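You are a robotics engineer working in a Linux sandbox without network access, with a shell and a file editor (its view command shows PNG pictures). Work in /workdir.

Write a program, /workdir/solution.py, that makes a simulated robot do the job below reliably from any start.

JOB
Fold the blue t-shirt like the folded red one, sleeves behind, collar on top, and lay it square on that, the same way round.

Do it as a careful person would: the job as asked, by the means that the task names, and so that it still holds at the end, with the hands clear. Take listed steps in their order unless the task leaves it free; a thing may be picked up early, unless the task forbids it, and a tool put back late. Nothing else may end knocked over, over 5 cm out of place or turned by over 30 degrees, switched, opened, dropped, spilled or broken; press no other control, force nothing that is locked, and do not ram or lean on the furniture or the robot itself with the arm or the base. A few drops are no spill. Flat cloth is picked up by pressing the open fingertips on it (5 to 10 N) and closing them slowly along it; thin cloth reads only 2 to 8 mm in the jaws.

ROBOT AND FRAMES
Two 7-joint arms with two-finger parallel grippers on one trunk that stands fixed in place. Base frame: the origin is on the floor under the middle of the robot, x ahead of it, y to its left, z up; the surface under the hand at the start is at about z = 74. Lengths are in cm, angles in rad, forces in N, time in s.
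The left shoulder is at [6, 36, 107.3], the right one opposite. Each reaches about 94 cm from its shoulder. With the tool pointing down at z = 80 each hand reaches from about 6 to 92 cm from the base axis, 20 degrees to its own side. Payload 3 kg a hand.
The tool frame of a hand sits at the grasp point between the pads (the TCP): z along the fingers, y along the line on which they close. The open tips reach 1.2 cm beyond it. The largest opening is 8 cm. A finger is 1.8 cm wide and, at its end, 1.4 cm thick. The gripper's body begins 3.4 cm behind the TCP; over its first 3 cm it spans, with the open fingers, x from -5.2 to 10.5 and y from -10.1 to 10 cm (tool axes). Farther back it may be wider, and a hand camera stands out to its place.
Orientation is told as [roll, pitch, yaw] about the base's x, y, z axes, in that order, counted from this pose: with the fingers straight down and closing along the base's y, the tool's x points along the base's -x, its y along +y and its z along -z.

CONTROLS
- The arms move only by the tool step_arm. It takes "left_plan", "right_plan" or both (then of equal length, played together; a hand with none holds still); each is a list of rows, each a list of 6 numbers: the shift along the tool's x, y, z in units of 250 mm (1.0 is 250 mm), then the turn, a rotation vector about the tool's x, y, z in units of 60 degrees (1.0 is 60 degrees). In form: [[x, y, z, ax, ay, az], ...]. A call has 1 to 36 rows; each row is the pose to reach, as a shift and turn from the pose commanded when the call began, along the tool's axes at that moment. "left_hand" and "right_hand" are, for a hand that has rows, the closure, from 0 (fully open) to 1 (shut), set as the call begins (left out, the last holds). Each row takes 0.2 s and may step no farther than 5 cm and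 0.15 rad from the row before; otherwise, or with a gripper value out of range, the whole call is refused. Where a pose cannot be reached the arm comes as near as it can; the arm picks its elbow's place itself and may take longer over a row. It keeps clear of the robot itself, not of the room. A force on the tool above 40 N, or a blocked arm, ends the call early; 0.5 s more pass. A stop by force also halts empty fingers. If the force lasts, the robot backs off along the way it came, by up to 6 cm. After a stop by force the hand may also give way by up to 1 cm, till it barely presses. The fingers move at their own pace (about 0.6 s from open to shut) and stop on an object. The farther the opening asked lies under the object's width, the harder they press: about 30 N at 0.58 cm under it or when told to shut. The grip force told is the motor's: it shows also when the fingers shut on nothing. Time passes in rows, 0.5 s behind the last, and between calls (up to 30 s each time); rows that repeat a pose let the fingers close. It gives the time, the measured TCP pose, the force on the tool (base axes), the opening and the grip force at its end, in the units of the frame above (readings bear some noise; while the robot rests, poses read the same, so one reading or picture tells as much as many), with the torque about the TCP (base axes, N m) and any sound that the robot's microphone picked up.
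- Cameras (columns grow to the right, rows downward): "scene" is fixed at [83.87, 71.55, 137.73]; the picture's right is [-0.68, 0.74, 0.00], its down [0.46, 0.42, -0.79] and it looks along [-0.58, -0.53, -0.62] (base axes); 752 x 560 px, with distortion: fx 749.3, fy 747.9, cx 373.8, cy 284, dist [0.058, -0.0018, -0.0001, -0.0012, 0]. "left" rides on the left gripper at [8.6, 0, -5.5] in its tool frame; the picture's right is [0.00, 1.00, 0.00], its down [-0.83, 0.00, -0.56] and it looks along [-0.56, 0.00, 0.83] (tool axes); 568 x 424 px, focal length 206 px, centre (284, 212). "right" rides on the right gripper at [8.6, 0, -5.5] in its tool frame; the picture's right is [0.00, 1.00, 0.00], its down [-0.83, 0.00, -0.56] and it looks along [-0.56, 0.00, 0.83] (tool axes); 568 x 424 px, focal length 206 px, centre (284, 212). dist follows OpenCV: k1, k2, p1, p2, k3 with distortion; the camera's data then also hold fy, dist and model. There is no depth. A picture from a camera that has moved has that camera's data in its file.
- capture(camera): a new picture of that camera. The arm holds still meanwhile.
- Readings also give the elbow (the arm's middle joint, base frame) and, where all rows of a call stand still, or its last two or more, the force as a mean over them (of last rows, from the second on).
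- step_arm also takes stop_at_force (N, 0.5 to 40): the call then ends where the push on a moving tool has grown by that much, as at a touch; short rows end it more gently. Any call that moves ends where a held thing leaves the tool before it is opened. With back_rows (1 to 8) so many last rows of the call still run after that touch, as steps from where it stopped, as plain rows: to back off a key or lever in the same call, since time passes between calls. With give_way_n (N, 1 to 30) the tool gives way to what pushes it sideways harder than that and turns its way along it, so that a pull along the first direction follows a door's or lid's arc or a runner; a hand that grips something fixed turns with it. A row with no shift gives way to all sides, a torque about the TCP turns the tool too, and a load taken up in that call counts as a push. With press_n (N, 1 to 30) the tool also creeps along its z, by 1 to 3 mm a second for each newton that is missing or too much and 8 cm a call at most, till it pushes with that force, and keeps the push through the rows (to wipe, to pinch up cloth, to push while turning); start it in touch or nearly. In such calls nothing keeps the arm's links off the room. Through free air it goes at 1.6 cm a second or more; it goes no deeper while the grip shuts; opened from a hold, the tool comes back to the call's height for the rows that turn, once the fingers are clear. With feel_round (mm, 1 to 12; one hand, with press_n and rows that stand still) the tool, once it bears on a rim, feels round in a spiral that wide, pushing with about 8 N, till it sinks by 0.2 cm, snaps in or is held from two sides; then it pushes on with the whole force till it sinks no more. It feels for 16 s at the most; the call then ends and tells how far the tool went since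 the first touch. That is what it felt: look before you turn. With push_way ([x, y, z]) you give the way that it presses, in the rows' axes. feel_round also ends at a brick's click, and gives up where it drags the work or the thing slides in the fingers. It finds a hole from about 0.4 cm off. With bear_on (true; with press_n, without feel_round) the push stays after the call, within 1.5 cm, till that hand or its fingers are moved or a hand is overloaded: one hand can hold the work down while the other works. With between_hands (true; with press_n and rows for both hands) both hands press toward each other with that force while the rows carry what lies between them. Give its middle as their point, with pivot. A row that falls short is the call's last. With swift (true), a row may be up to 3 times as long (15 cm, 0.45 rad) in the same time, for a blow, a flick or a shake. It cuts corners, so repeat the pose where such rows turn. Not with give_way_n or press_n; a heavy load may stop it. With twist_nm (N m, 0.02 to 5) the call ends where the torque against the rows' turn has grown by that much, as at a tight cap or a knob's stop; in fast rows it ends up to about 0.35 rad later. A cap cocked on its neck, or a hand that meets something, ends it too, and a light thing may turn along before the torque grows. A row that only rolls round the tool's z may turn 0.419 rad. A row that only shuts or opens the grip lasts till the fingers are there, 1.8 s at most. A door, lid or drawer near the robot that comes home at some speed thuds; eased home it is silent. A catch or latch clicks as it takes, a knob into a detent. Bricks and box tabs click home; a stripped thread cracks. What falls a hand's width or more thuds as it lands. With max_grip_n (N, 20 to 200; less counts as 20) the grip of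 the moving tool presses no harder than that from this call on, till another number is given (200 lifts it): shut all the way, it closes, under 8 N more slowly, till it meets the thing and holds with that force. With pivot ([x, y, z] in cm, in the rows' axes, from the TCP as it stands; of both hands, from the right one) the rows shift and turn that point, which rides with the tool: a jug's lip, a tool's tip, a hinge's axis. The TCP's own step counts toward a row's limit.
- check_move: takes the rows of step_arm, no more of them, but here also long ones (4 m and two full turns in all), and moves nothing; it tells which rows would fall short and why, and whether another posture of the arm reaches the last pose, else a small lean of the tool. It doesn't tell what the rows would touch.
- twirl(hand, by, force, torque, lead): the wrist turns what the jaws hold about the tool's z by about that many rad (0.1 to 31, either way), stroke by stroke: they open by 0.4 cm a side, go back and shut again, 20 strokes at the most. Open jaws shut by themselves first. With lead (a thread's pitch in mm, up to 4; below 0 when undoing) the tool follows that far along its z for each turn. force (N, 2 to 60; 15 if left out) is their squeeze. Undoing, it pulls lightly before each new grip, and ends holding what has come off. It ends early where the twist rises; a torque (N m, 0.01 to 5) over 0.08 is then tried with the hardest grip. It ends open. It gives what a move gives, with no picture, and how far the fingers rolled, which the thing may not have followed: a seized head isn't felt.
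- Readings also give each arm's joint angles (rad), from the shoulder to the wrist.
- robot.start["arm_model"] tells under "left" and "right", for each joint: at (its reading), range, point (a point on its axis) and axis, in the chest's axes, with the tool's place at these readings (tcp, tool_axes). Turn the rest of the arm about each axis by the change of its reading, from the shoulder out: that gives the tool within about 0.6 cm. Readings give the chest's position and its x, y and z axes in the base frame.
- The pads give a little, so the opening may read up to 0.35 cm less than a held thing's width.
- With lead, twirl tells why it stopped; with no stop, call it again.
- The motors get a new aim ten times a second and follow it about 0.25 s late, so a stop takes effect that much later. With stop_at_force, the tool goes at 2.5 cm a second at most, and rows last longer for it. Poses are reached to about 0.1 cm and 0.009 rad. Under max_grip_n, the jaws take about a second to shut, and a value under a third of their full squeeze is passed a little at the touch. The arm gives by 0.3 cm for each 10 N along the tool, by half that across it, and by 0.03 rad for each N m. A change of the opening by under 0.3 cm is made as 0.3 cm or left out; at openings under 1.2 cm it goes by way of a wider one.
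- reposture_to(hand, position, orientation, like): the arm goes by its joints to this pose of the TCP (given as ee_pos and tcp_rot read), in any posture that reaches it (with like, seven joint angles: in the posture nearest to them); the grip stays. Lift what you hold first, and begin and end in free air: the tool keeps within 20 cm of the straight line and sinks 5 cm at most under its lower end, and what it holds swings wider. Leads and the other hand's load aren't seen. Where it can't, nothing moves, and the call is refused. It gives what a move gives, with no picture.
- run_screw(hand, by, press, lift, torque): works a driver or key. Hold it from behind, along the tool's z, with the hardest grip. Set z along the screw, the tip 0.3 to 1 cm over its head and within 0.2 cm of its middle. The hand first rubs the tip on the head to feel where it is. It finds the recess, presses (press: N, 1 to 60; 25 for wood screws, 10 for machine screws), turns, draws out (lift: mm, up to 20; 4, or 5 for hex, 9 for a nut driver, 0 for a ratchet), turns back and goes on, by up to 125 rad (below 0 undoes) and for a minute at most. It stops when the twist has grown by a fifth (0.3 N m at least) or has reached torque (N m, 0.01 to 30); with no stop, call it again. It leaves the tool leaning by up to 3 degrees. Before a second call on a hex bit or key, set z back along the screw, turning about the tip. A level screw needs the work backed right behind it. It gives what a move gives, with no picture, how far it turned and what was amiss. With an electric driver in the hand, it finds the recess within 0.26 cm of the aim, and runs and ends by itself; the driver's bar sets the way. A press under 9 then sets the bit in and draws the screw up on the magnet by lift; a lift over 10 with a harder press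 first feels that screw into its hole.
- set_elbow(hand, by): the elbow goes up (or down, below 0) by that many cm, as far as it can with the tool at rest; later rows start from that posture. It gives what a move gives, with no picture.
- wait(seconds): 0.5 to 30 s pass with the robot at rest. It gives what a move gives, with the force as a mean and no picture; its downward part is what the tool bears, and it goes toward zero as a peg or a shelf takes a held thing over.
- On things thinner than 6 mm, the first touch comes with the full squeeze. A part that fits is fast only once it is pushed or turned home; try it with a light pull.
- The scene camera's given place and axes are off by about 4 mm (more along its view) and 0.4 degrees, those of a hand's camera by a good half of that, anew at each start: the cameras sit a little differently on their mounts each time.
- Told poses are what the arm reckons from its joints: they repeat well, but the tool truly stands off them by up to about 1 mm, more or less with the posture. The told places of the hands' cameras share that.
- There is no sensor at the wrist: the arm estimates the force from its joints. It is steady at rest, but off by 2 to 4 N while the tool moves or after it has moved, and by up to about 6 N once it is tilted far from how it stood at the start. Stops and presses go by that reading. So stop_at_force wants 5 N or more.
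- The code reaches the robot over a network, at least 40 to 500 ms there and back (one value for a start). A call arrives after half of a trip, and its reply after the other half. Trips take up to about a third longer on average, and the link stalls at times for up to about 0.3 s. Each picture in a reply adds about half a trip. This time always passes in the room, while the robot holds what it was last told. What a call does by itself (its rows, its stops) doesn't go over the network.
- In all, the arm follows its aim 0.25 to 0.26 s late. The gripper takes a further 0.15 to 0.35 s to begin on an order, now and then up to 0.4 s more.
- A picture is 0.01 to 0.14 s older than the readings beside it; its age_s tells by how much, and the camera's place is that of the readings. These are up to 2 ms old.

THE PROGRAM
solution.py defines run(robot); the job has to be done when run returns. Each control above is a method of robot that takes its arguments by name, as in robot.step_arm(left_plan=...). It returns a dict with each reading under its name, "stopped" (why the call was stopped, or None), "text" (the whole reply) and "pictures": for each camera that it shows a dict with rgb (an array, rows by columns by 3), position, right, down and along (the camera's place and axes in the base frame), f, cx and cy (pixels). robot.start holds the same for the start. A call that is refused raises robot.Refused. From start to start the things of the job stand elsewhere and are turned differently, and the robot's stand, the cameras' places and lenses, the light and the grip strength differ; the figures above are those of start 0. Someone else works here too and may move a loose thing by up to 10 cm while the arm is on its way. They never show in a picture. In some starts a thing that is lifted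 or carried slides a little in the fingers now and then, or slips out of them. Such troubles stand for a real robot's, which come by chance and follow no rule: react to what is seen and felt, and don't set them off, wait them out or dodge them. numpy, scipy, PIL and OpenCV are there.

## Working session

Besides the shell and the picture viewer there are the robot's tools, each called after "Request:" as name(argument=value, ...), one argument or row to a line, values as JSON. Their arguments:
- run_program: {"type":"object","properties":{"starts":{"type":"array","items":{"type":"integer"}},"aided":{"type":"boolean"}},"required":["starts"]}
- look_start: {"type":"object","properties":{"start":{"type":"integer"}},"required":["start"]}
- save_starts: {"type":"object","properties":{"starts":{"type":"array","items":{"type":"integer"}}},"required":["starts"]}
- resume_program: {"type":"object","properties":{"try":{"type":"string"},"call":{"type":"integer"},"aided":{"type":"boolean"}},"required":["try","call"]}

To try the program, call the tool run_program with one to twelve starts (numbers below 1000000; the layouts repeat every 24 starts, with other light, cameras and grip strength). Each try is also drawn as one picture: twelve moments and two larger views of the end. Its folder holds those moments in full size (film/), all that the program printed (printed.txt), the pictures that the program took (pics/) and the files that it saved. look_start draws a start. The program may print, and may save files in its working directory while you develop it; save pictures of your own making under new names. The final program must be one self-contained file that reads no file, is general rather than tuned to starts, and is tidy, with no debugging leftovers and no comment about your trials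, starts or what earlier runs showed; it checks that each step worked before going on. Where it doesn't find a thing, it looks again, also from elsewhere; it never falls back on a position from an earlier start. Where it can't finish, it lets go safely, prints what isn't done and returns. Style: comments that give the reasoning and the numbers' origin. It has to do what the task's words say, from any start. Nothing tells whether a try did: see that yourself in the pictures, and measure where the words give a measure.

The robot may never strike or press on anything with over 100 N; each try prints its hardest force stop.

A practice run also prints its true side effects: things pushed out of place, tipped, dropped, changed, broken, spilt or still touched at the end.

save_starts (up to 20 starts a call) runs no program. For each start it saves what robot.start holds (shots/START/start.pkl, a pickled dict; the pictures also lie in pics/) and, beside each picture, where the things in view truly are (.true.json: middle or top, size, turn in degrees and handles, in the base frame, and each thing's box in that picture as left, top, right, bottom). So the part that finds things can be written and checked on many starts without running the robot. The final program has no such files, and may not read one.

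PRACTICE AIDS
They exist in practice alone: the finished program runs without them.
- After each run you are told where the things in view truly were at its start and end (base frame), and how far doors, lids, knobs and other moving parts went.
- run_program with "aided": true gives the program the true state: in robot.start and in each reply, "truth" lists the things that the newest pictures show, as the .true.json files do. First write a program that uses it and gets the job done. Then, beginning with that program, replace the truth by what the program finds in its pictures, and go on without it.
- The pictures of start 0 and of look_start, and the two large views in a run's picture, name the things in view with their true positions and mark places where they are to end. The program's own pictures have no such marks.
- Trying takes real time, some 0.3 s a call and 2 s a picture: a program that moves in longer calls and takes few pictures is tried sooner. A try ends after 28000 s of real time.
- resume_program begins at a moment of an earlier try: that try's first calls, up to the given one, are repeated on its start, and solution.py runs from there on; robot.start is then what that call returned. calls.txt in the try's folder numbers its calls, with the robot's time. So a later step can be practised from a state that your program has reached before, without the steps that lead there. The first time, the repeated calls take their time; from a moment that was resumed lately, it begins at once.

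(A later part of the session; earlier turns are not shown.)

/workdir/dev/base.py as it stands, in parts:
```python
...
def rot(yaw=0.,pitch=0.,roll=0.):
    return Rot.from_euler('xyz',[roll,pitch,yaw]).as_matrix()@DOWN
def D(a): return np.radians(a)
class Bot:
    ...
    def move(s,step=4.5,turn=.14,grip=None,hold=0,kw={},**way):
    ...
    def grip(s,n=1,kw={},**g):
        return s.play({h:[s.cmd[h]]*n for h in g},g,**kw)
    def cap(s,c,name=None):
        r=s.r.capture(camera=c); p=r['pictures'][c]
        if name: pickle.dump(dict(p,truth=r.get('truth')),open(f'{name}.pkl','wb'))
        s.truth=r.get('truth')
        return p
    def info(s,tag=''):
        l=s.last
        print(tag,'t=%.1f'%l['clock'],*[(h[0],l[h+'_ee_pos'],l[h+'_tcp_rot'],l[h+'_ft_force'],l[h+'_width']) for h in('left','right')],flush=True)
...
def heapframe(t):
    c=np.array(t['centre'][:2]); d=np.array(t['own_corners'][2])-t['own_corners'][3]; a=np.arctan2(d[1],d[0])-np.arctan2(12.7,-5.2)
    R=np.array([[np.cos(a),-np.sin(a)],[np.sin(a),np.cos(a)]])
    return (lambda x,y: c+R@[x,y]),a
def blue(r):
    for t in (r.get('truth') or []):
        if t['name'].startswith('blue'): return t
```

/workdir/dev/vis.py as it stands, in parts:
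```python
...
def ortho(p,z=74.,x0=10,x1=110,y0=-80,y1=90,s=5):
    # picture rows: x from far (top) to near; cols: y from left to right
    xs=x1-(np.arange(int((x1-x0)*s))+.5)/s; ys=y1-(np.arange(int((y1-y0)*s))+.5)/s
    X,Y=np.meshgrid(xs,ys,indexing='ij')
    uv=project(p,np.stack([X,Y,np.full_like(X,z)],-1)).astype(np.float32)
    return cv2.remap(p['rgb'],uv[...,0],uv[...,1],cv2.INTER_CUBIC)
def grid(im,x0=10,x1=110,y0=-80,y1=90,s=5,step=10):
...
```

View /tmp/a.png

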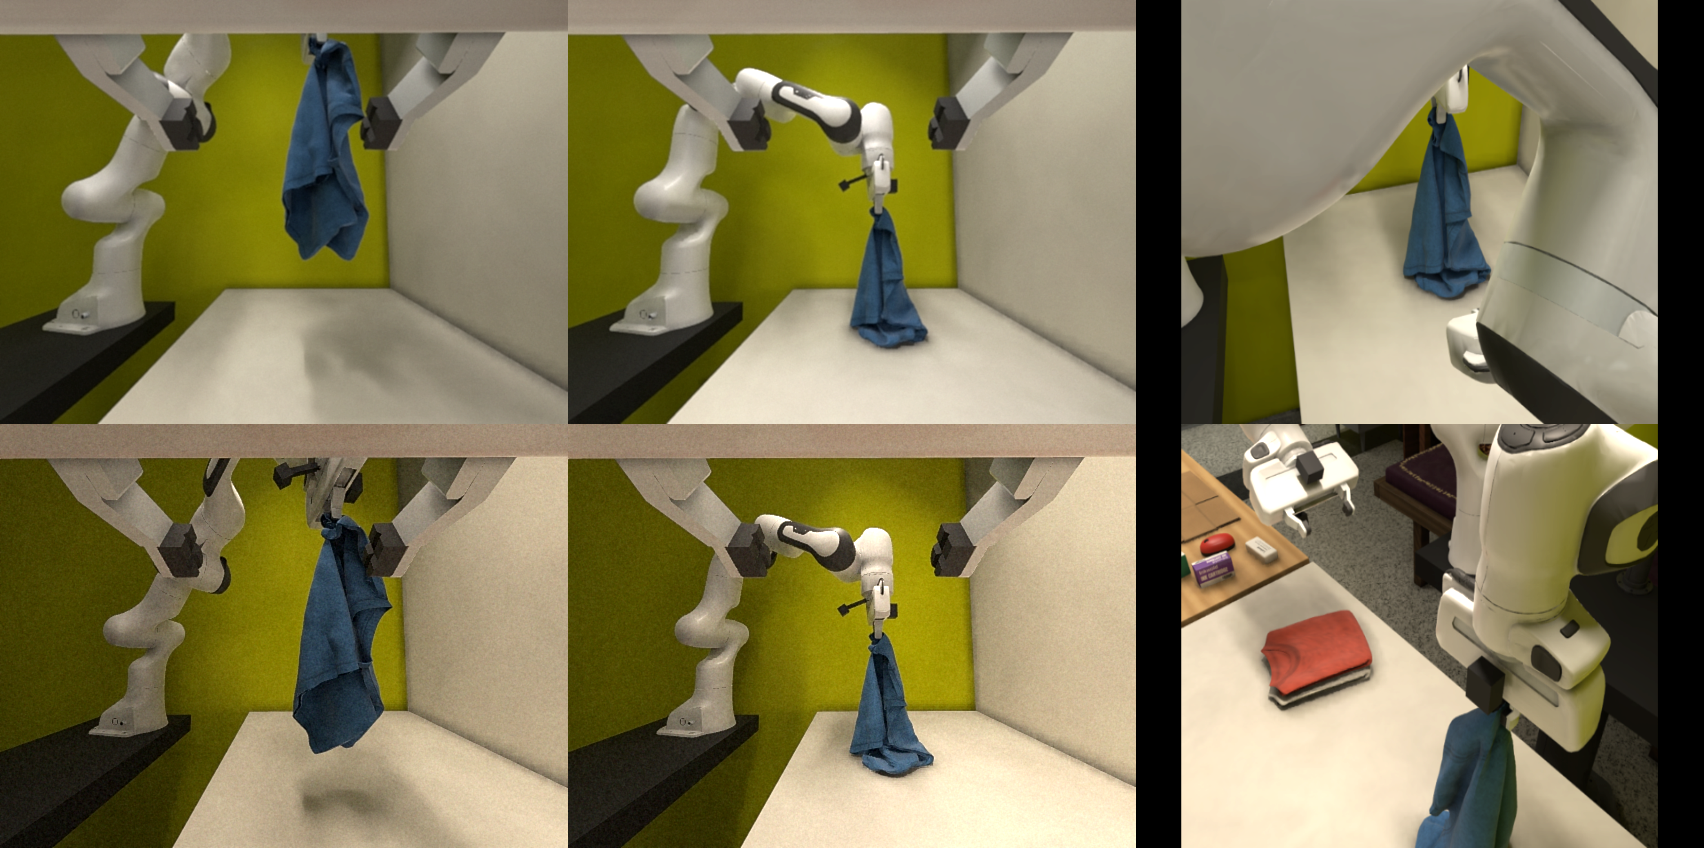

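```bash
cd /workdir; python3 - <<'E'
import sys; sys.path.insert(0,'dev')
from vis import *
import pickle,json
ims=[]
for i in range(24):
    s=pickle.load(open(f'shots/{i}/start.pkl','rb'))
    kw=dict(x0=20,x1=130,y0=-80,y1=90,s=2.5)
    o=[ortho(s['pictures'][c],**kw) for c in ('left','right','scene')]
    im=o[0].copy(); W=im.shape[1]
    m=(im.sum(2)==0); m[:,W//2+10:]=True; im[m]=o[1][m]
    m=(im.sum(2)==0); im[m]=o[2][m]
    im=grid(im,**kw,step=20); cv2.putText(im,str(i),(380,260),0,.8,(255,255,0),2)
    ims.append(im)
cv2.imwrite('/tmp/a.png',np.vstack([np.hstack(ims[4*k:4*k+4]) for k in range(6)])[...,::-1])
E
```

```text
(no output)
```

View /tmp/a.png

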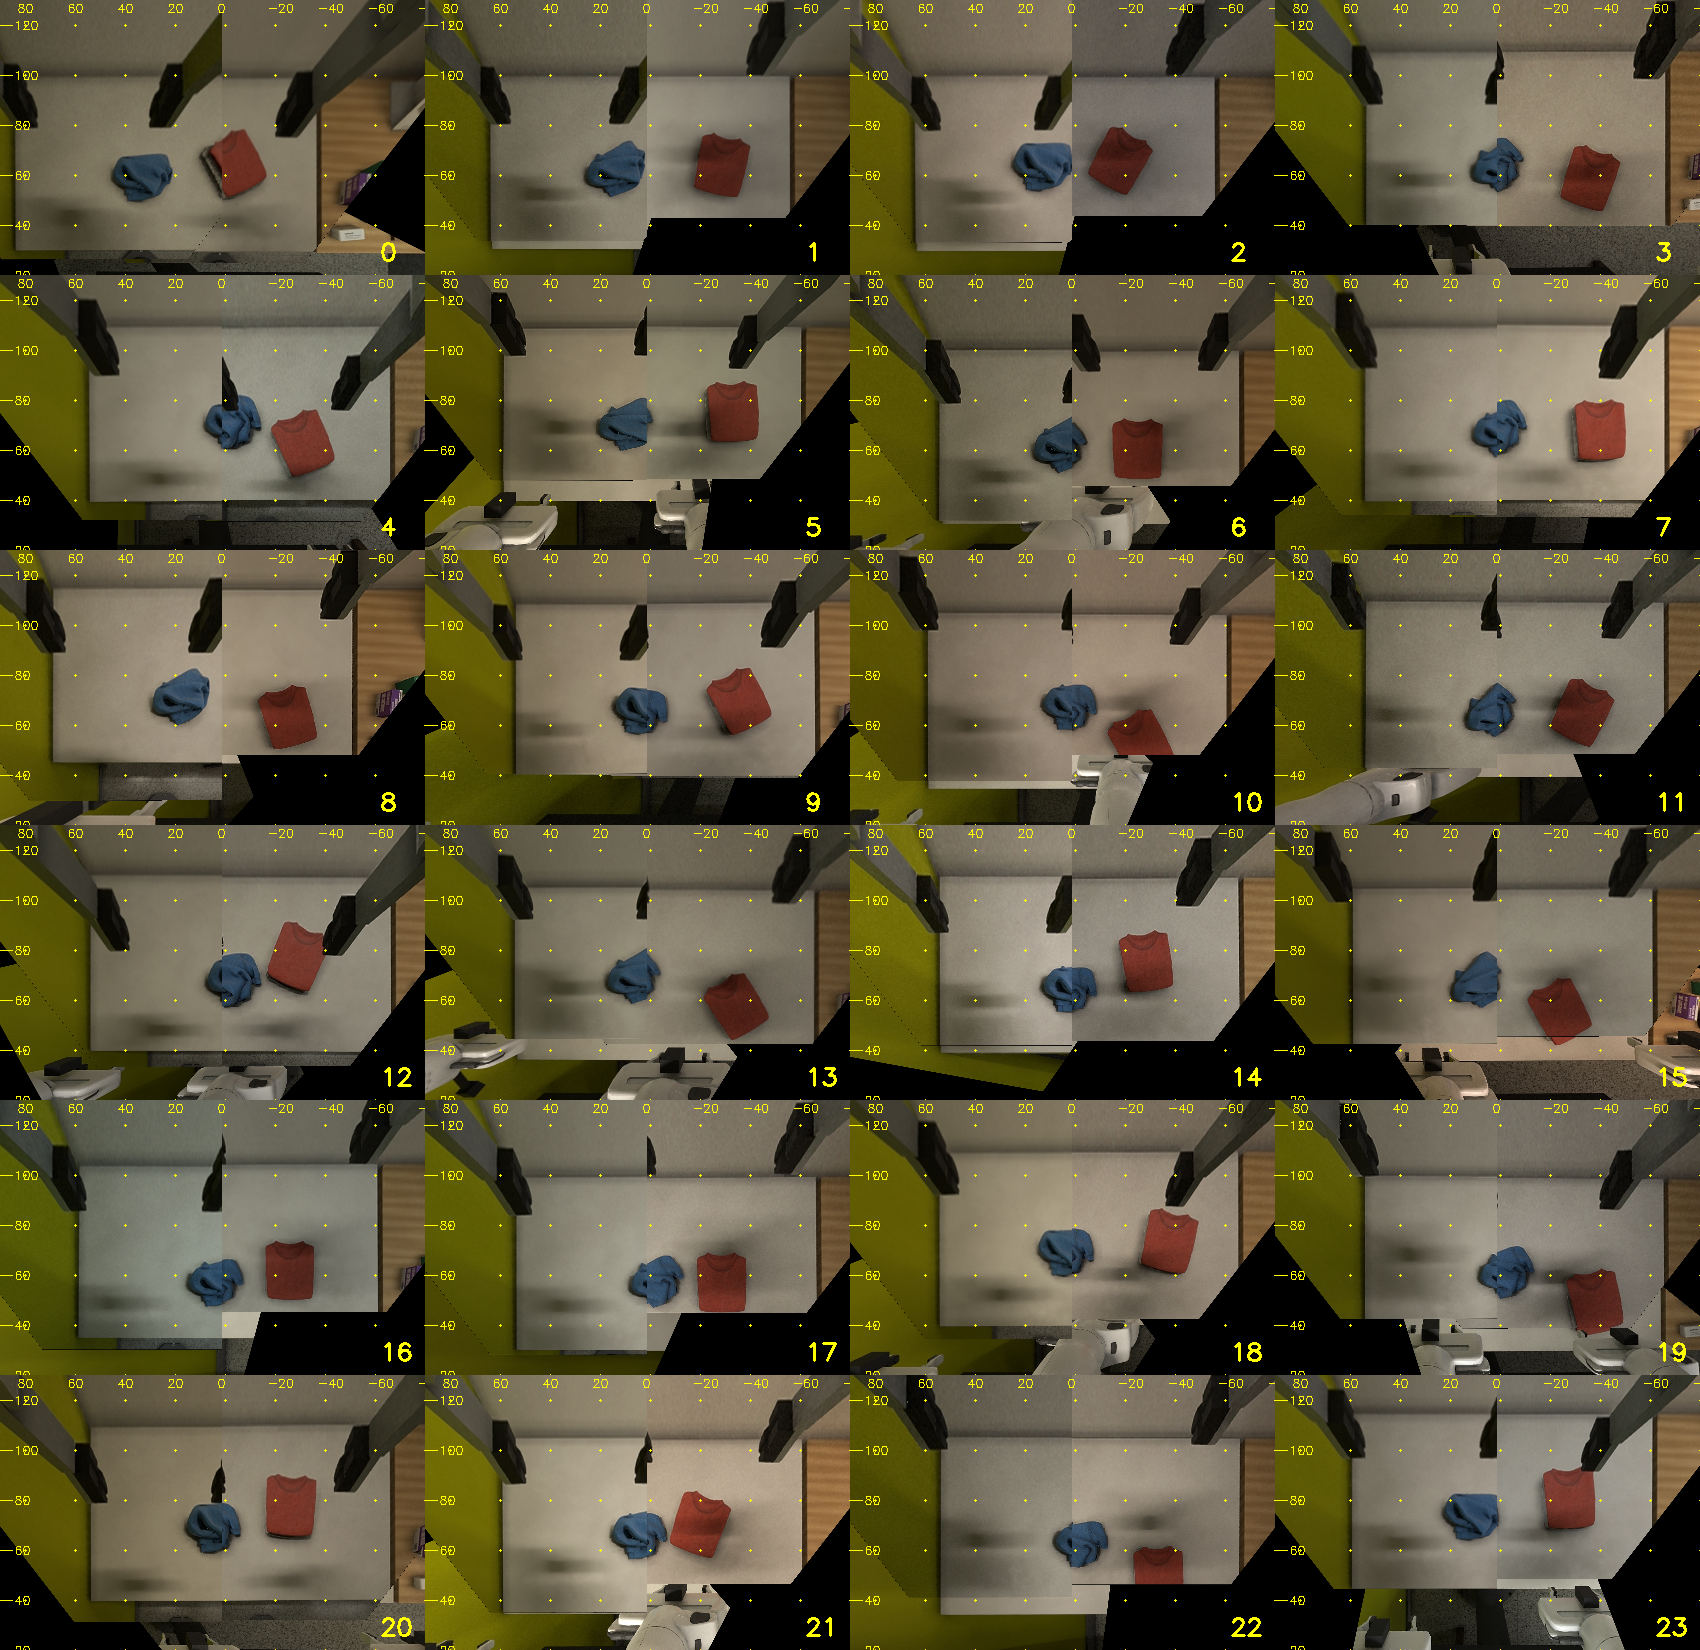

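```bash
cd /workdir; python3 - <<'E'
import json
T=[(30,84),(30,64),(30,64),(40,54),(40,54),(40,59),(30,54),(40,54),(45,69),(40,54),(35,59),(40,54),(40,54),(35,54),(40,54),(35,59),(35,59),(30,54),(40,54),(30,54),(40,54),(35,59),(35,54),(45,59)]
L=[]
for i in range(24):
    th={}
    for c in ('scene','left','right'):
        for t in json.load(open(f'shots/{i}/pics/000_{c}.true.json'))['things']: th[t['name']]=t
    L.append(dict(edge=T[i][0],wall=T[i][1],pile=th['folded red t-shirt']['centre'],yaw=th['folded red t-shirt']['yaw']+90,blue=th['blue t-shirt']['centre']))
json.dump(L,open('dev/layouts.json','w'))
E
cat >> dev/base.py <<'E'
import json,os,re,builtins
def startno(): return int(re.search(r'start(\d+)',os.getcwd()).group(1))
def layout(): return json.load(open('/workdir/dev/layouts.json'))[startno()%24]
def print(*a,**k):
    k.pop('flush',None)
    with open('log.txt','a') as f: builtins.print(*a,**k,file=f)
SH={'left':np.array([6,36,107.3]),'right':np.array([6,-36,107.3])}
def span(h,p,R):
    z=R[:,2]; f=np.asarray(p)-20.7*z-SH[h]; a=f@z
    return np.hypot(np.linalg.norm(f-a*z)-8.8,a)
def aim(h,p,yaw,R=None):
    p=np.array(p,float); R=rot(yaw) if R is None else R
    d=p-SH[h]; ax=np.cross([0,0,-1.],[d[0],d[1],0]); ax/=np.linalg.norm(ax)
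    for t in range(0,56,2):
        Q=Rot.from_rotvec(ax*D(t)).as_matrix()@R
        if span(h,p,Q)<70: break
    return p,Q
def unit(v): v=np.asarray(v,float); return v/np.linalg.norm(v)
def wrap(a,c=0,per=np.pi): return (a-c+per/2)%per-per/2+c
def azim(h,p): return np.arctan2(p[1]-SH[h][1],p[0]-SH[h][0])
def lookpose(h,c,H=48,yaw=None,pitch=18):
    yaw=azim(h,c) if yaw is None else yaw
    R=rot(yaw,D(pitch)); cam=np.array([c[0],c[1],74+H])
    return cam-R@[8.6,0,-5.5],R
E
cat > solution.py <<'E'
import sys,os
sys.path.insert(0,'/workdir/dev')
from base import *
def pinch(b,h,p,R,w=.45):
    b.move(**{h:[((*p,84),R),((*p,77.5),R)]},grip={h:w})
    b.move(**{h:((*p,74),R)},kw=dict(stop_at_force=6)); b.info('down')
    b.grip(n=1,**{h:1.}); b.info('closed')
def run(robot):
    b=Bot(robot); t0=time.time(); L=layout(); e=L['edge']; wall=L['wall']; v=startno()%3
    H,a=heapframe(blue(robot.start))
    p=H(0,-10); R=rot(a)
    b.move(left=((*p,95),R),right=((45,-35,115),rot()),grip=dict(left=.45))
    pinch(b,'left',p,R)
    yl=wall-13; x=e+16; Rl=rot(D(-60))
    b.move(left=[((*p,88),R),aim('left',(x,yl-46,123),D(-30))],hold=2); b.info('up')
    b.move(left=[aim('left',(x,yl-40,113),D(-40)),((x,yl-22,94),Rl),((x,yl-6,82),Rl),((x,yl,79),Rl)],step=3)
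    b.move(right=lookpose('right',(x-4,yl-38),42))
    b.cap('right','a1'); t=blue(b.__dict__); print(t); b.cap('scene')
    q=np.array(t['own_corners'][2][:2]); q=q+2*unit(np.array([x,yl])-q)
    Rr=rot(D(70))
    pinch(b,'right',q,Rr)
    d=np.linalg.norm(q-[x,yl])+2; print('d',d)
    yr=yl-d; Rl=rot(D(-70))
    b.move(left=[((x,yl-2,90),Rl),aim('left',(e+30,yl,118),D(-70))],right=[((*q,88),Rr),aim('right',(e+30,yr,118),D(70))],hold=3); b.info('both up')
    b.cap('left','a2');print(b.truth); b.cap('scene')
    def both(X,Z): return dict(left=aim('left',(X,yl,Z),D(-70)),right=aim('right',(X,yr,Z),D(70)))
    def way(pts):
        w=[both(*k) for k in pts]; return dict(left=[k['left'] for k in w],right=[k['right'] for k in w])
    if v==0:
        b.move(**way([(e+38,114),(e+30,100),(e+14,84),(e+3,78)]),step=3)
    elif v==1:
        b.move(**way([(e+8,118)]),hold=3)
        b.move(**way([(e+36,112),(e+22,92),(e+8,80),(e+3,78)]),step=14,turn=.4,kw=dict(swift=True))
    else:
        b.move(**way([(e-4,118),(e-4,84),(e+10,81),(e+38,79)]),step=4)
    b.info('laid')
    b.grip(n=1,left=.3,right=.3)
    pl,pr=b.cmd['left'],b.cmd['right']
    b.move(left=[(pl[0]+[0,0,12],pl[1]),lookpose('left',(e+22,(yl+yr)/2),46,0)],right=[(pr[0]+[0,0,12],pr[1]),((45,-35,110),rot(D(30)))],grip=dict(left=0,right=0))
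    b.cap('left','a3');print(b.truth[0]); b.cap('scene');b.info()
    print(time.time()-t0)
E
```

```text
(no output)
```

Request:
run_program(
  starts=[1,3,6,9,10,13,14,16,17,19,20,21],
  aided=true,
)

```text
start 1: the program ran to its end; ended at 38 s after 21 calls; force stops 0; side effects: none; picture: runs/006_start1/film.png
truly, at the start (base frame, cm): blue t-shirt middle [60.5, 14.6, 76.8], its own corners (two of the hem, then the upper outer ends) [[57.2, 10.6, 74.2], [57.8, 16.8, 74.2], [53.6, 17.8, 75.0], [63.6, 8.4, 74.1]], the middle of its top edge [65.8, 17.9, 75.5], 20% lying open; folded red t-shirt middle [63.4, -27.6, 77.1], turned -103.0 degrees; folded cream t-shirt middle [64.3, -27.7, 75.0], turned -105.0 degrees
truly, at the end (base frame, cm): blue t-shirt middle [41.1, 34.2, 74.9], its own corners (two of the hem, then the upper outer ends) [[58.4, 52.3, 74.2], [62.5, 22.0, 75.2], [33.5, 11.4, 76.1], [35.5, 51.2, 74.1]], the middle of its top edge [36.5, 29.5, 74.2], 68% lying open; folded red t-shirt middle [63.4, -27.6, 77.1], turned -103.0 degrees; folded cream t-shirt middle [64.3, -27.7, 75.0], turned -105.0 degrees

start 3: the program ran to its end; ended at 46 s after 20 calls; force stops 0; side effects: none; picture: runs/006_start3/film.png
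truly, at the start (base frame, cm): blue t-shirt middle [63.0, 0.7, 76.8], its own corners (two of the hem, then the upper outer ends) [[60.0, -3.5, 74.2], [60.0, 2.7, 74.2], [55.8, 3.4, 75.0], [66.5, -5.2, 74.1]], the middle of its top edge [67.9, 4.5, 75.5], 21% lying open; folded red t-shirt middle [58.6, -35.4, 77.1], turned -109.0 degrees; folded cream t-shirt middle [59.5, -35.1, 75.0], turned -112.0 degrees
truly, at the end (base frame, cm): blue t-shirt middle [51.0, 24.1, 74.9], its own corners (two of the hem, then the upper outer ends) [[66.4, 40.8, 74.2], [64.1, 13.3, 74.2], [41.7, -0.1, 75.6], [44.9, 43.0, 74.2]], the middle of its top edge [50.2, 20.3, 74.2], 62% lying open; folded red t-shirt middle [58.6, -35.4, 77.1], turned -109.0 degrees; folded cream t-shirt middle [59.5, -35.1, 75.0], turned -112.0 degrees

start 6: the program ran to its end; ended at 44 s after 20 calls; force stops 0; side effects: none; picture: runs/006_start6/film.png
truly, at the start (base frame, cm): blue t-shirt middle [60.2, 5.6, 76.8], its own corners (two of the hem, then the upper outer ends) [[56.9, 1.7, 74.2], [57.5, 7.8, 74.2], [53.3, 8.9, 75.0], [63.2, -0.6, 74.1]], the middle of its top edge [65.5, 8.9, 75.5], 20% lying open; folded red t-shirt middle [59.9, -25.6, 77.1], turned -91.0 degrees; folded cream t-shirt middle [60.9, -25.4, 75.0], turned -94.0 degrees
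truly, at the end (base frame, cm): blue t-shirt middle [41.1, 24.0, 75.0], its own corners (two of the hem, then the upper outer ends) [[51.6, 40.5, 74.2], [52.5, 13.8, 74.2], [32.9, -0.5, 75.8], [34.3, 41.3, 74.1]], the middle of its top edge [41.4, 21.1, 74.1], 58% lying open; folded red t-shirt middle [59.9, -25.6, 77.1], turned -91.0 degrees; folded cream t-shirt middle [60.9, -25.4, 75.0], turned -94.0 degrees

start 9: the program ran to its end; ended at 42 s after 20 calls; force stops 0; side effects: none; picture: runs/006_start9/film.png
truly, at the start (base frame, cm): blue t-shirt middle [65.0, 3.7, 76.8], its own corners (two of the hem, then the upper outer ends) [[60.1, 2.1, 74.2], [63.8, 7.0, 74.2], [60.8, 10.1, 75.0], [64.3, -3.2, 74.1]], the middle of its top edge [71.2, 3.7, 75.5], 20% lying open; folded red t-shirt middle [68.3, -34.3, 77.1], turned -64.0 degrees; folded cream t-shirt middle [69.0, -33.8, 75.0], turned -66.0 degrees
truly, at the end (base frame, cm): blue t-shirt middle [51.5, 24.4, 74.8], its own corners (two of the hem, then the upper outer ends) [[68.1, 40.6, 75.0], [70.2, 14.3, 74.2], [42.1, 0.0, 75.3], [45.5, 41.6, 74.1]], the middle of its top edge [50.3, 20.4, 74.2], 66% lying open; folded red t-shirt middle [68.3, -34.3, 77.1], turned -64.0 degrees; folded cream t-shirt middle [69.0, -33.8, 75.0], turned -66.0 degrees

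start 10: the program ran to its end; ended at 38 s after 21 calls; force stops 0; side effects: none; picture: runs/006_start10/film.png
truly, at the start (base frame, cm): blue t-shirt middle [66.2, 1.9, 76.8], its own corners (two of the hem, then the upper outer ends) [[61.7, -0.5, 74.2], [64.5, 5.0, 74.2], [61.0, 7.5, 75.0], [66.7, -5.0, 74.1]], the middle of its top edge [72.4, 3.0, 75.5], 20% lying open; folded red t-shirt middle [53.5, -25.6, 77.1], turned -63.0 degrees; folded cream t-shirt middle [54.2, -25.1, 75.0], turned -65.0 degrees
truly, at the end (base frame, cm): blue t-shirt middle [45.9, 28.7, 74.8], its own corners (two of the hem, then the upper outer ends) [[63.1, 46.8, 74.5], [65.4, 20.5, 74.2], [43.1, 7.8, 75.6], [40.0, 46.4, 74.6]], the middle of its top edge [43.3, 25.3, 74.2], 67% lying open; folded red t-shirt middle [53.5, -25.6, 77.1], turned -63.0 degrees; folded cream t-shirt middle [54.2, -25.1, 75.0], turned -65.0 degrees

start 13: the program ran to its end; ended at 42 s after 21 calls; force stops 0; side effects: none; picture: runs/006_start13/film.png
truly, at the start (base frame, cm): blue t-shirt middle [68.0, 6.3, 76.8], its own corners (two of the hem, then the upper outer ends) [[64.7, 2.4, 74.2], [65.3, 8.5, 74.2], [61.1, 9.5, 75.0], [71.0, 0.1, 74.1]], the middle of its top edge [73.3, 9.6, 75.5], 20% lying open; folded red t-shirt middle [57.7, -33.5, 77.1], turned -59.0 degrees; folded cream t-shirt middle [58.3, -33.0, 75.0], turned -62.0 degrees
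truly, at the end (base frame, cm): blue t-shirt middle [46.0, 23.6, 74.9], its own corners (two of the hem, then the upper outer ends) [[63.4, 40.5, 74.2], [66.7, 11.4, 75.4], [37.9, 1.3, 75.6], [39.8, 42.4, 74.1]], the middle of its top edge [44.0, 19.5, 74.2], 66% lying open; folded red t-shirt middle [57.7, -33.5, 77.1], turned -59.0 degrees; folded cream t-shirt middle [58.3, -33.0, 75.0], turned -62.0 degrees

start 14: the program ran to its end; ended at 44 s after 20 calls; force stops 0; side effects: none; picture: runs/006_start14/film.png
truly, at the start (base frame, cm): blue t-shirt middle [63.8, 2.0, 76.8], its own corners (two of the hem, then the upper outer ends) [[59.2, -0.3, 74.2], [62.2, 5.1, 74.2], [58.7, 7.7, 75.0], [64.1, -4.9, 74.1]], the middle of its top edge [70.0, 3.0, 75.5], 20% lying open; folded red t-shirt middle [74.1, -27.8, 77.1], turned -82.0 degrees; folded cream t-shirt middle [75.3, -26.8, 75.0], turned -85.0 degrees
truly, at the end (base frame, cm): blue t-shirt middle [70.4, 24.4, 74.7], its own corners (two of the hem, then the upper outer ends) [[52.8, 41.1, 75.1], [51.6, 9.8, 75.0], [80.0, 1.6, 76.2], [73.8, 41.2, 74.4]], the middle of its top edge [67.4, 22.6, 74.6], 65% lying open; folded red t-shirt middle [74.1, -27.8, 77.1], turned -82.0 degrees

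start 16: the program ran to its end; ended at 42 s after 21 calls; force stops 0; side effects: none; picture: runs/006_start16/film.png
truly, at the start (base frame, cm): blue t-shirt middle [56.6, 3.8, 76.8], its own corners (two of the hem, then the upper outer ends) [[52.4, 0.8, 74.2], [54.5, 6.6, 74.2], [50.7, 8.6, 75.0], [58.0, -3.0, 74.1]], the middle of its top edge [62.6, 5.7, 75.5], 20% lying open; folded red t-shirt middle [61.4, -25.4, 77.1], turned -91.0 degrees; folded cream t-shirt middle [62.4, -25.2, 75.0], turned -93.0 degrees
truly, at the end (base frame, cm): blue t-shirt middle [45.0, 28.9, 74.9], its own corners (two of the hem, then the upper outer ends) [[63.3, 44.8, 74.2], [64.3, 15.1, 75.3], [35.6, 8.8, 76.1], [40.5, 46.9, 74.4]], the middle of its top edge [43.8, 26.7, 74.2], 66% lying open; folded red t-shirt middle [61.4, -25.4, 77.1], turned -91.0 degrees; folded cream t-shirt middle [62.4, -25.2, 75.0], turned -93.0 degrees

start 17: the program ran to its end; ended at 37 s after 20 calls; force stops 0; side effects: wash tee on the floor; picture: runs/006_start17/film.png
truly, at the start (base frame, cm): blue t-shirt middle [56.9, -2.7, 76.8], its own corners (two of the hem, then the upper outer ends) [[53.5, -6.6, 74.2], [54.2, -0.5, 74.2], [50.0, 0.6, 75.0], [59.9, -9.0, 74.1]], the middle of its top edge [62.2, 0.5, 75.5], 20% lying open; folded red t-shirt middle [57.1, -27.9, 77.1], turned -90.0 degrees; folded cream t-shirt middle [58.1, -27.6, 75.0], turned -93.0 degrees
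truly, at the end (base frame, cm): blue t-shirt middle [17.9, 27.8, 2.4], its own corners (two of the hem, then the upper outer ends) [[8.7, 40.7, 1.1], [26.5, 48.1, 0.2], [27.2, 18.0, 0.1], [5.1, 15.2, 5.4]], the middle of its top edge [16.8, 11.4, 5.5], 46% lying open

start 19: the program ran to its end; ended at 41 s after 21 calls; force stops 0; side effects: none; picture: runs/006_start19/film.png
truly, at the start (base frame, cm): blue t-shirt middle [60.0, -2.8, 76.8], its own corners (two of the hem, then the upper outer ends) [[56.2, -6.3, 74.2], [57.5, -0.3, 74.2], [53.5, 1.3, 75.0], [62.3, -9.3, 74.1]], the middle of its top edge [65.6, -0.1, 75.5], 20% lying open; folded red t-shirt middle [49.9, -36.1, 77.1], turned -79.0 degrees; folded cream t-shirt middle [51.0, -34.9, 75.0], turned -82.0 degrees
truly, at the end (base frame, cm): blue t-shirt middle [41.7, 24.5, 74.9], its own corners (two of the hem, then the upper outer ends) [[58.9, 41.2, 74.9], [63.3, 12.2, 75.2], [32.7, 3.2, 76.2], [36.2, 41.1, 74.6]], the middle of its top edge [34.8, 21.6, 74.2], 71% lying open; folded red t-shirt middle [49.9, -36.1, 77.1], turned -79.0 degrees; folded cream t-shirt middle [51.0, -34.9, 75.0], turned -82.0 degrees

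start 20: the program ran to its end; ended at 46 s after 20 calls; force stops 0; side effects: none; picture: runs/006_start20/film.png
truly, at the start (base frame, cm): blue t-shirt middle [67.3, 4.5, 76.8], its own corners (two of the hem, then the upper outer ends) [[62.7, 2.3, 74.2], [65.7, 7.7, 74.2], [62.3, 10.3, 75.0], [67.5, -2.4, 74.1]], the middle of its top edge [73.5, 5.4, 75.6], 20% lying open; folded red t-shirt middle [74.9, -25.9, 77.1], turned -94.0 degrees; folded cream t-shirt middle [75.9, -25.9, 75.0], turned -96.0 degrees
truly, at the end (base frame, cm): blue t-shirt middle [70.5, 24.3, 74.7], its own corners (two of the hem, then the upper outer ends) [[53.4, 42.0, 75.2], [49.9, 11.4, 74.9], [81.0, 2.3, 75.3], [74.8, 41.4, 74.5]], the middle of its top edge [68.8, 21.7, 74.6], 67% lying open

start 21: the program ran to its end; ended at 41 s after 20 calls; force stops 0; side effects: none; picture: runs/006_start21/film.png
truly, at the start (base frame, cm): blue t-shirt middle [64.7, 4.1, 76.8], its own corners (two of the hem, then the upper outer ends) [[60.4, 1.3, 74.2], [62.8, 7.0, 74.2], [59.1, 9.3, 75.0], [65.8, -2.7, 74.1]], the middle of its top edge [70.8, 5.7, 75.5], 20% lying open; folded red t-shirt middle [69.5, -20.1, 77.1], turned -110.0 degrees; folded cream t-shirt middle [70.4, -19.9, 75.0], turned -112.0 degrees
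truly, at the end (base frame, cm): blue t-shirt middle [44.4, 26.3, 74.9], its own corners (two of the hem, then the upper outer ends) [[61.6, 38.8, 75.3], [58.7, 17.0, 74.2], [38.8, 10.6, 76.4], [41.8, 44.9, 76.5]], the middle of its top edge [44.2, 24.0, 74.2], 58% lying open; folded red t-shirt middle [69.7, -20.5, 77.1], turned -108.0 degrees
```

```bash
cd /workdir; cat > dev/sheet.py <<'E'
import sys,glob,pickle,re; sys.path.insert(0,'/workdir/dev')
from vis import *
def sheet(run,names,S=5,half=32,cols=4,z=74.6,out='/tmp/a.png',only=None):
    ims=[]
    for d in sorted(glob.glob(f'/workdir/runs/{run}_*'),key=lambda d:int(re.search(r'start(\d+)',d).group(1))):
        n=re.search(r'start(\d+)',d).group(1)
        if only and int(n) not in only: continue
        for name in names:
            try: p=pickle.load(open(f'{d}/{name}.pkl','rb'))
            except Exception: ims.append(np.zeros((int(2*half*S),)*2+(3,),np.uint8)); continue
            t=[t for t in p.get('truth') or [] if t['name'].startswith('blue')]
            c=t[0]['centre'] if t else p.get('centre',[55,20])
            c=np.round(c); kw=dict(x0=c[0]-half,x1=c[0]+half,y0=c[1]-half,y1=c[1]+half,s=S)
            im=ortho(p,z,**kw); g=170/np.percentile(im[im.sum(2)>0],80) if im.any() else 1
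            im=grid(np.clip(im*g,0,255).astype(np.uint8),**kw)
            if t:
                for k,P in enumerate(t[0]['own_corners']+[t[0]['neck']]):
                    q=(int((kw['y1']-P[1])*S),int((kw['x1']-P[0])*S)); cv2.circle(im,q,2,(255,0,0),-1); cv2.putText(im,'0123n'[k],q,0,.45,(255,0,0),1)
            cv2.putText(im,f'{n} {name}',(40,im.shape[0]-6),0,.6,(255,255,255),2)
            ims.append(im)
    while len(ims)%cols: ims.append(np.zeros_like(ims[0]))
    cv2.imwrite(out,np.vstack([np.hstack(ims[i:i+cols]) for i in range(0,len(ims),cols)])[...,::-1])
if __name__=='__main__':
    sheet(sys.argv[1],sys.argv[2].split(','),**eval('dict(%s)'%(sys.argv[3] if len(sys.argv)>3 else '')))
E
python3 dev/sheet.py 006 a1,a3 "cols=6,S=4.5"; tail -qn1 runs/006*/log.txt | tr '\n' ' '; cat runs/006_start3/log.txt | cut -c1-220; cat runs/006_start17/log.txt | cut -c1-220
```

```text
324.9897572994232 334.7814874649048 369.6946232318878 359.2357292175293 373.244775056839 342.87812304496765 375.73384380340576 377.13961458206177 313.15626406669617 374.7311053276062 386.8294336795807 329.28679633140564   stop/short: stopped in row 1 (left hand): the force on the tool changed by as much as was asked; the commanded pose now lies on the row's line, as far along as the tool got [('left', array([67.8, -8.1, 74. ]), [67.85, 
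down t=6.2 ('l', [67.85, -8.1, 76.1], [0.0, -0.001, 0.504], [-0.3, -0.1, 2.4], 4.4) ('r', [45.02, -35.05, 114.99], [0.0, 0.0, 0.0], [0.3, -1.0, -1.2], 7.99)
closed t=8.1 ('l', [67.85, -8.09, 76.07], [0.002, -0.002, 0.502], [-0.5, 0.8, 2.6], 0.43) ('r', [45.01, -35.04, 114.99], [0.0, 0.0, 0.0], [0.3, -0.9, -1.2], 7.99)
up t=11.6 ('l', [55.96, -4.89, 122.84], [0.0, 0.0, -0.518], [0.6, 0.1, -1.0], 0.43) ('r', [45.03, -35.05, 114.99], [0.0, 0.0, 0.0], [-0.3, -0.4, -0.1], 7.99)
{'name': 'blue t-shirt', 'centre': [56.5, 22.9, 76.1], 'corners': [[53.0, 42.0, 76.0], [60.2, 3.4, 75.8], [64.7, 3.8, 75.0], [55.4, 43.3, 78.0]], 'top_z': 80.0, 'own_corners': [[51.3, 20.6, 74.2], [56.2, 14.2, 74.2], [62
  stop/short: stopped in row 1 (right hand): the force on the tool changed by as much as was asked; the commanded pose now lies on the row's line, as far along as the tool got [('right', array([62.4,  5. , 74. ]), [62.38
down t=24.8 ('l', [55.94, 41.04, 78.86], [-0.002, 0.0, -1.045], [0.6, 0.0, -0.3], 0.41) ('r', [62.38, 4.99, 75.64], [0.001, 0.002, 1.22], [-0.1, -0.9, 3.0], 4.4)
closed t=30.5 ('l', [55.94, 41.04, 78.86], [-0.002, 0.0, -1.045], [0.5, 0.3, -0.4], 0.41) ('r', [62.37, 5.0, 75.66], [0.003, 0.002, 1.224], [0.8, 0.2, 2.5], 0.68)
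d 38.586137407105156
both up t=33.9 ('l', [70.0, 41.07, 117.83], [0.002, 0.0, -1.216], [-0.1, -0.4, -0.5], 0.41) ('r', [69.94, 2.33, 117.89], [-0.087, -0.112, 1.223], [0.6, -0.4, -1.2], 0.65)
[{'name': 'blue t-shirt', 'centre': [70.3, 23.7, 107.8], 'corners': [[68.6, 43.0, 117.6], [69.4, -0.7, 117.4], [69.4, -0.7, 117.4], [70.1, 43.4, 114.6]], 'top_z': 118.9, 'own_corners': [[69.2, 39.6, 90.0], [70.1, 11.2, 8
laid t=39.7 ('l', [42.95, 40.99, 77.85], [-0.005, 0.002, -1.217], [-0.9, -1.4, -0.8], 0.41) ('r', [42.95, 2.35, 77.88], [-0.005, -0.004, 1.222], [0.7, -0.2, -0.8], 0.65)
{'name': 'blue t-shirt', 'centre': [51.0, 24.1, 74.9], 'corners': [[40.9, 43.4, 76.1], [40.8, 0.3, 75.0], [66.2, 10.2, 75.4], [66.6, 41.2, 75.2]], 'top_z': 77.8, 'own_corners': [[66.4, 40.8, 74.2], [64.1, 13.3, 74.2], [4
 t=44.8 ('l', [68.49, 21.71, 111.96], [0.0, 0.314, 0.003], [0.5, 0.3, -1.3], 7.94) ('r', [44.97, -35.09, 109.88], [0.005, 0.0, 0.523], [0.6, 0.0, -1.2], 7.99)
374.7311053276062
  stop/short: stopped in row 1 (left hand): the force on the tool changed by as much as was asked; the commanded pose now lies on the row's line, as far along as the tool got [('left', array([ 60.9, -11.9,  74. ]), [60.9
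down t=6.0 ('l', [60.96, -12.0, 76.13], [0.002, 0.0, 0.412], [1.1, 0.1, 1.7], 4.4) ('r', [44.97, -35.05, 115.0], [0.002, 0.0, -0.002], [0.1, -0.5, -1.1], 7.99)
closed t=7.2 ('l', [60.97, -11.95, 76.04], [0.003, 0.0, 0.412], [1.0, 0.6, 2.0], 0.48) ('r', [44.98, -35.05, 115.0], [0.002, 0.0, -0.002], [0.3, -0.7, -1.1], 7.99)
up t=10.8 ('l', [45.91, -4.76, 122.81], [-0.002, -0.002, -0.52], [-0.4, 0.9, 0.0], 0.44) ('r', [44.99, -35.03, 114.99], [0.002, 0.0, -0.002], [-1.6, 0.0, -1.3], 7.99)
{'name': 'blue t-shirt', 'centre': [47.5, 23.0, 75.7], 'corners': [[39.9, 37.0, 76.0], [46.4, 6.7, 76.6], [56.6, 4.4, 76.3], [45.0, 43.2, 77.6]], 'top_z': 80.2, 'own_corners': [[35.4, 19.9, 74.5], [47.4, 12.5, 74.1], [56
  stop/short: stopped in row 1 (right hand): the force on the tool changed by as much as was asked; the commanded pose now lies on the row's line, as far along as the tool got [('right', array([55.6,  7. , 74. ]), [55.69
down t=23.2 ('l', [45.95, 41.12, 78.74], [0.0, -0.001, -1.049], [1.0, 1.0, 0.0], 0.44) ('r', [55.69, 7.07, 75.56], [0.002, 0.0, 1.216], [0.0, 0.3, 1.5], 4.4)
closed t=25.2 ('l', [45.94, 41.12, 78.74], [0.0, -0.001, -1.049], [1.1, 1.0, -0.1], 0.44) ('r', [55.63, 7.0, 75.58], [0.0, -0.005, 1.218], [-0.1, -1.2, 2.6], 0.67)
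d 37.29369919973078
both up t=28.4 ('l', [59.9, 41.15, 117.76], [0.003, -0.002, -1.222], [1.0, -0.4, -0.6], 0.44) ('r', [59.8, 3.65, 117.96], [0.0, 0.002, 1.227], [0.2, 1.1, 0.4], 0.67)
[{'name': 'blue t-shirt', 'centre': [59.7, 23.9, 107.8], 'corners': [[58.4, 43.0, 117.4], [58.0, 0.7, 117.3], [59.8, 1.0, 117.9], [60.2, 42.8, 116.0]], 'top_z': 120.1, 'own_corners': [[58.5, 40.0, 89.9], [59.5, 11.7, 86.
  stop/short: stopped in row 14 (left hand): the arm was blocked (forearm on something outside); the commanded pose is now the measured one [('left', array([68., 41., 79.]), [25.64, 41.56, 103.78]), ('right', array([68. 
laid t=32.9 ('l', [25.64, 41.56, 103.78], [-0.003, -0.009, -1.197], [0.6, -0.1, 0.1], 0.44) ('r', [25.83, 3.59, 103.85], [0.002, 0.0, 1.225], [-0.5, 0.9, -1.6], 0.67)
  stop/short: stopped in row 2 (left hand): the arm was blocked; the commanded pose is now the measured one [('left', array([ 58.5,  22.4, 112.1]), [25.56, 41.69, 104.1]), ('right', array([ 45., -35., 110.]), [25.72, 3.6
{'name': 'blue t-shirt', 'centre': [17.9, 27.8, 2.4], 'corners': [[8.0, 40.4, 0.2], [4.4, 15.5, 4.8], [27.9, 17.4, 0.9], [27.9, 48.2, 1.0]], 'top_z': 8.9, 'own_corners': [[8.7, 40.7, 1.1], [26.5, 48.1, 0.2], [27.2, 18.0,
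 t=36.2 ('l', [25.56, 41.69, 104.1], [0.002, -0.009, -1.194], [0.5, -0.4, -1.6], 7.99) ('r', [25.72, 3.61, 104.15], [0.002, -0.001, 1.227], [0.2, 0.2, -1.1], 7.99)
342.87812304496765
```

View /tmp/a.png

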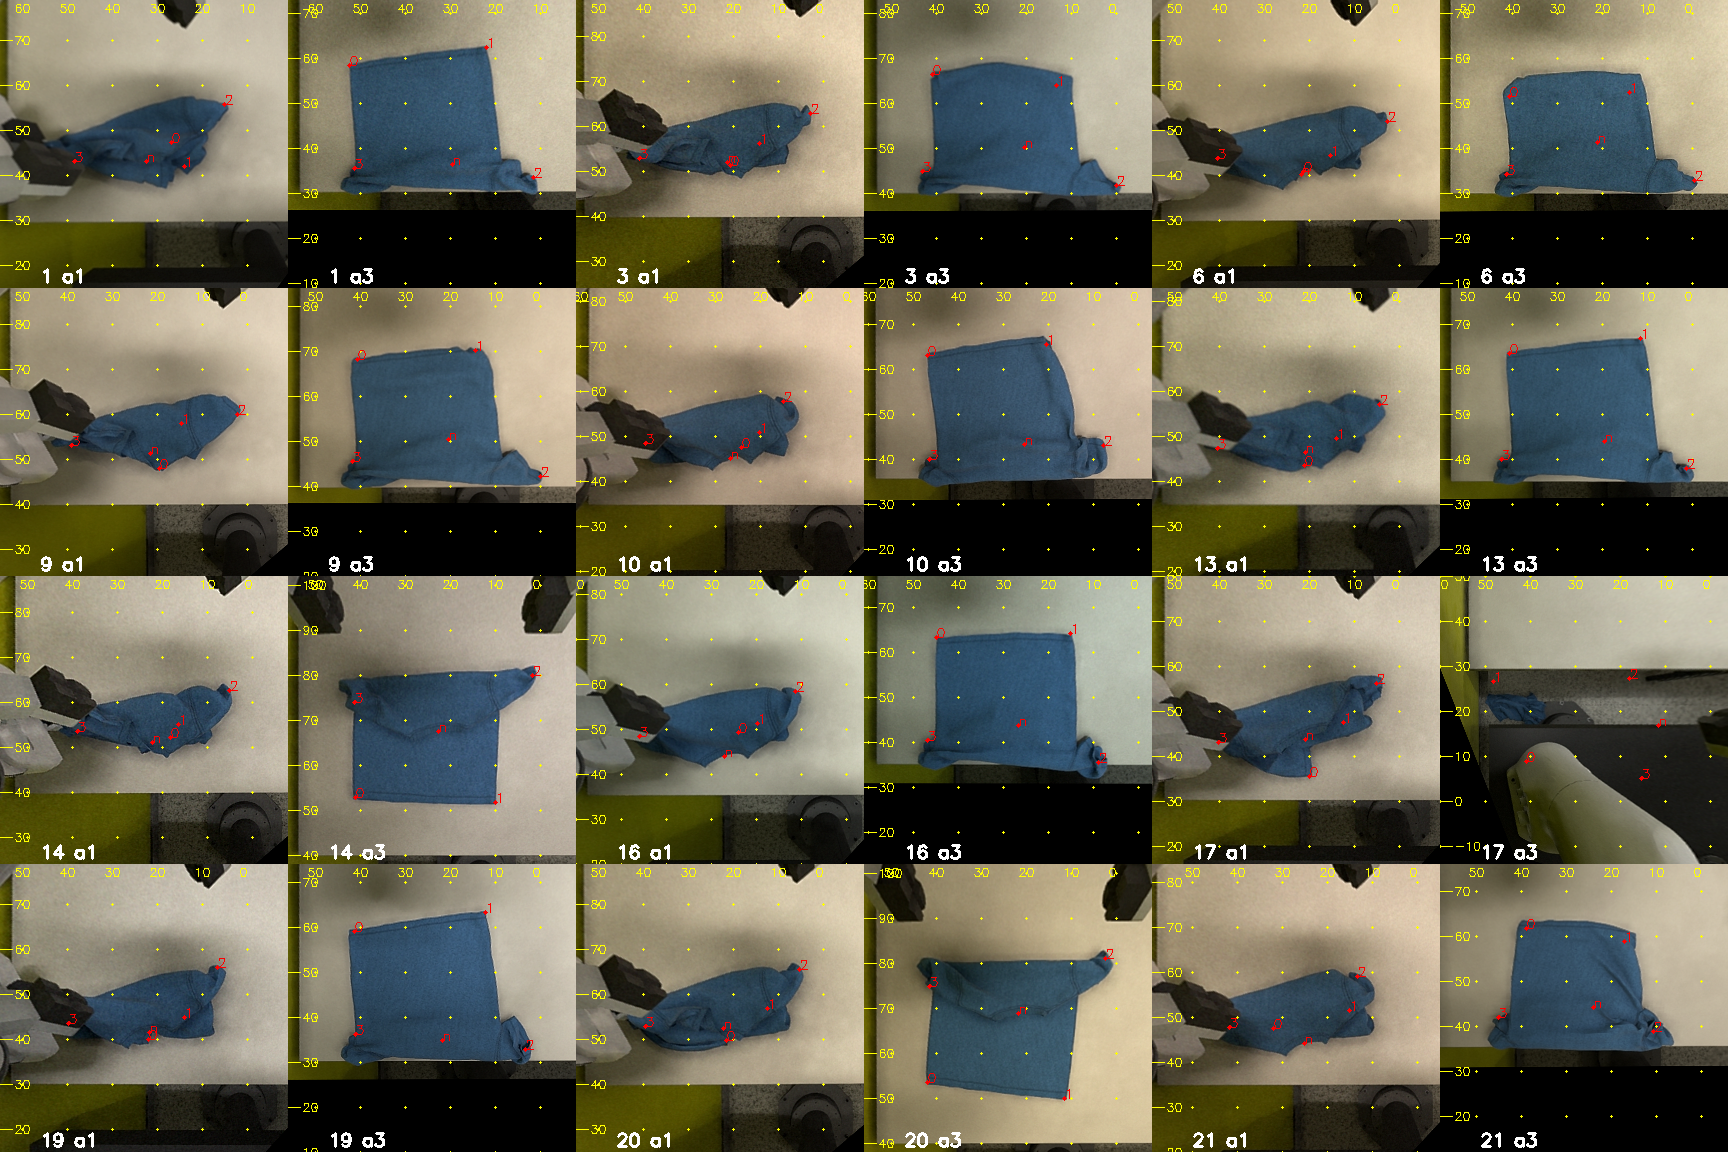

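```bash
cd /workdir; for d in runs/006*; do echo $d $(stat -c %y $d/a1.pkl | cut -c12-19) $(stat -c %y $d/a3.pkl| cut -c12-19); done; cat runs/006_start3/calls.txt | tr '\n' ';'; python3 - <<'E'
import cv2,glob,numpy as np
f=sorted(glob.glob('runs/006_start17/film/*'))
print(f)
g=sorted(glob.glob('runs/006_start20/pics/*left.png'))
ims=[cv2.resize(cv2.imread(x),(568,424)) for x in (f[7],f[9],f[-1])]+[cv2.imread(g[1])]+[cv2.resize(cv2.imread(x),(568,424)) for x in sorted(glob.glob('runs/006_start20/pics/*scene.png'))[-2:]]
cv2.imwrite('/tmp/a.png',np.clip(np.vstack([np.hstack(ims[:3]),np.hstack(ims[3:])])*1.4,0,255).astype(np.uint8))
E
```

```text
runs/006_start1 19:11:10 19:13:48
runs/006_start10 19:11:02 19:13:54
runs/006_start13 19:11:15 19:14:25
runs/006_start14 19:11:28 19:14:23
runs/006_start16 19:10:29 19:13:42
runs/006_start17 19:10:08 19:13:11
runs/006_start19 19:10:16 19:13:45
runs/006_start20 19:10:07 19:13:46
runs/006_start21 19:10:48 19:13:28
runs/006_start3 19:10:45 19:13:54
runs/006_start6 19:10:22 19:13:57
runs/006_start9 19:11:01 19:13:50
1 2.5 s step_arm;2 4.3 s step_arm;3 6.2 s step_arm;4 8.1 s step_arm;5 11.6 s step_arm;6 16.9 s step_arm;7 19.7 s step_arm;8 19.9 s capture;9 20.2 s capture;10 22.9 s step_arm;11 24.8 s step_arm;12 30.5 s step_arm;13 33.9 s step_arm;14 34.1 s capture;15 34.5 s capture;16 39.7 s step_arm;17 41.3 s step_arm;18 44.8 s step_arm;19 45.0 s capture;20 45.4 s capture;['runs/006_start17/film/00_0s.png', 'runs/006_start17/film/01_6s.png', 'runs/006_start17/film/02_6s.png', 'runs/006_start17/film/03_16s.png', 'runs/006_start17/film/04_19s.png', 'runs/006_start17/film/05_25s.png', 'runs/006_start17/film/06_25s.png', 'runs/006_start17/film/07_29s.png', 'runs/006_start17/film/08_34s.png', 'runs/006_start17/film/09_36s.png', 'runs/006_start17/film/10_36s.png',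 'runs/006_start17/film/11_37s.png']
```

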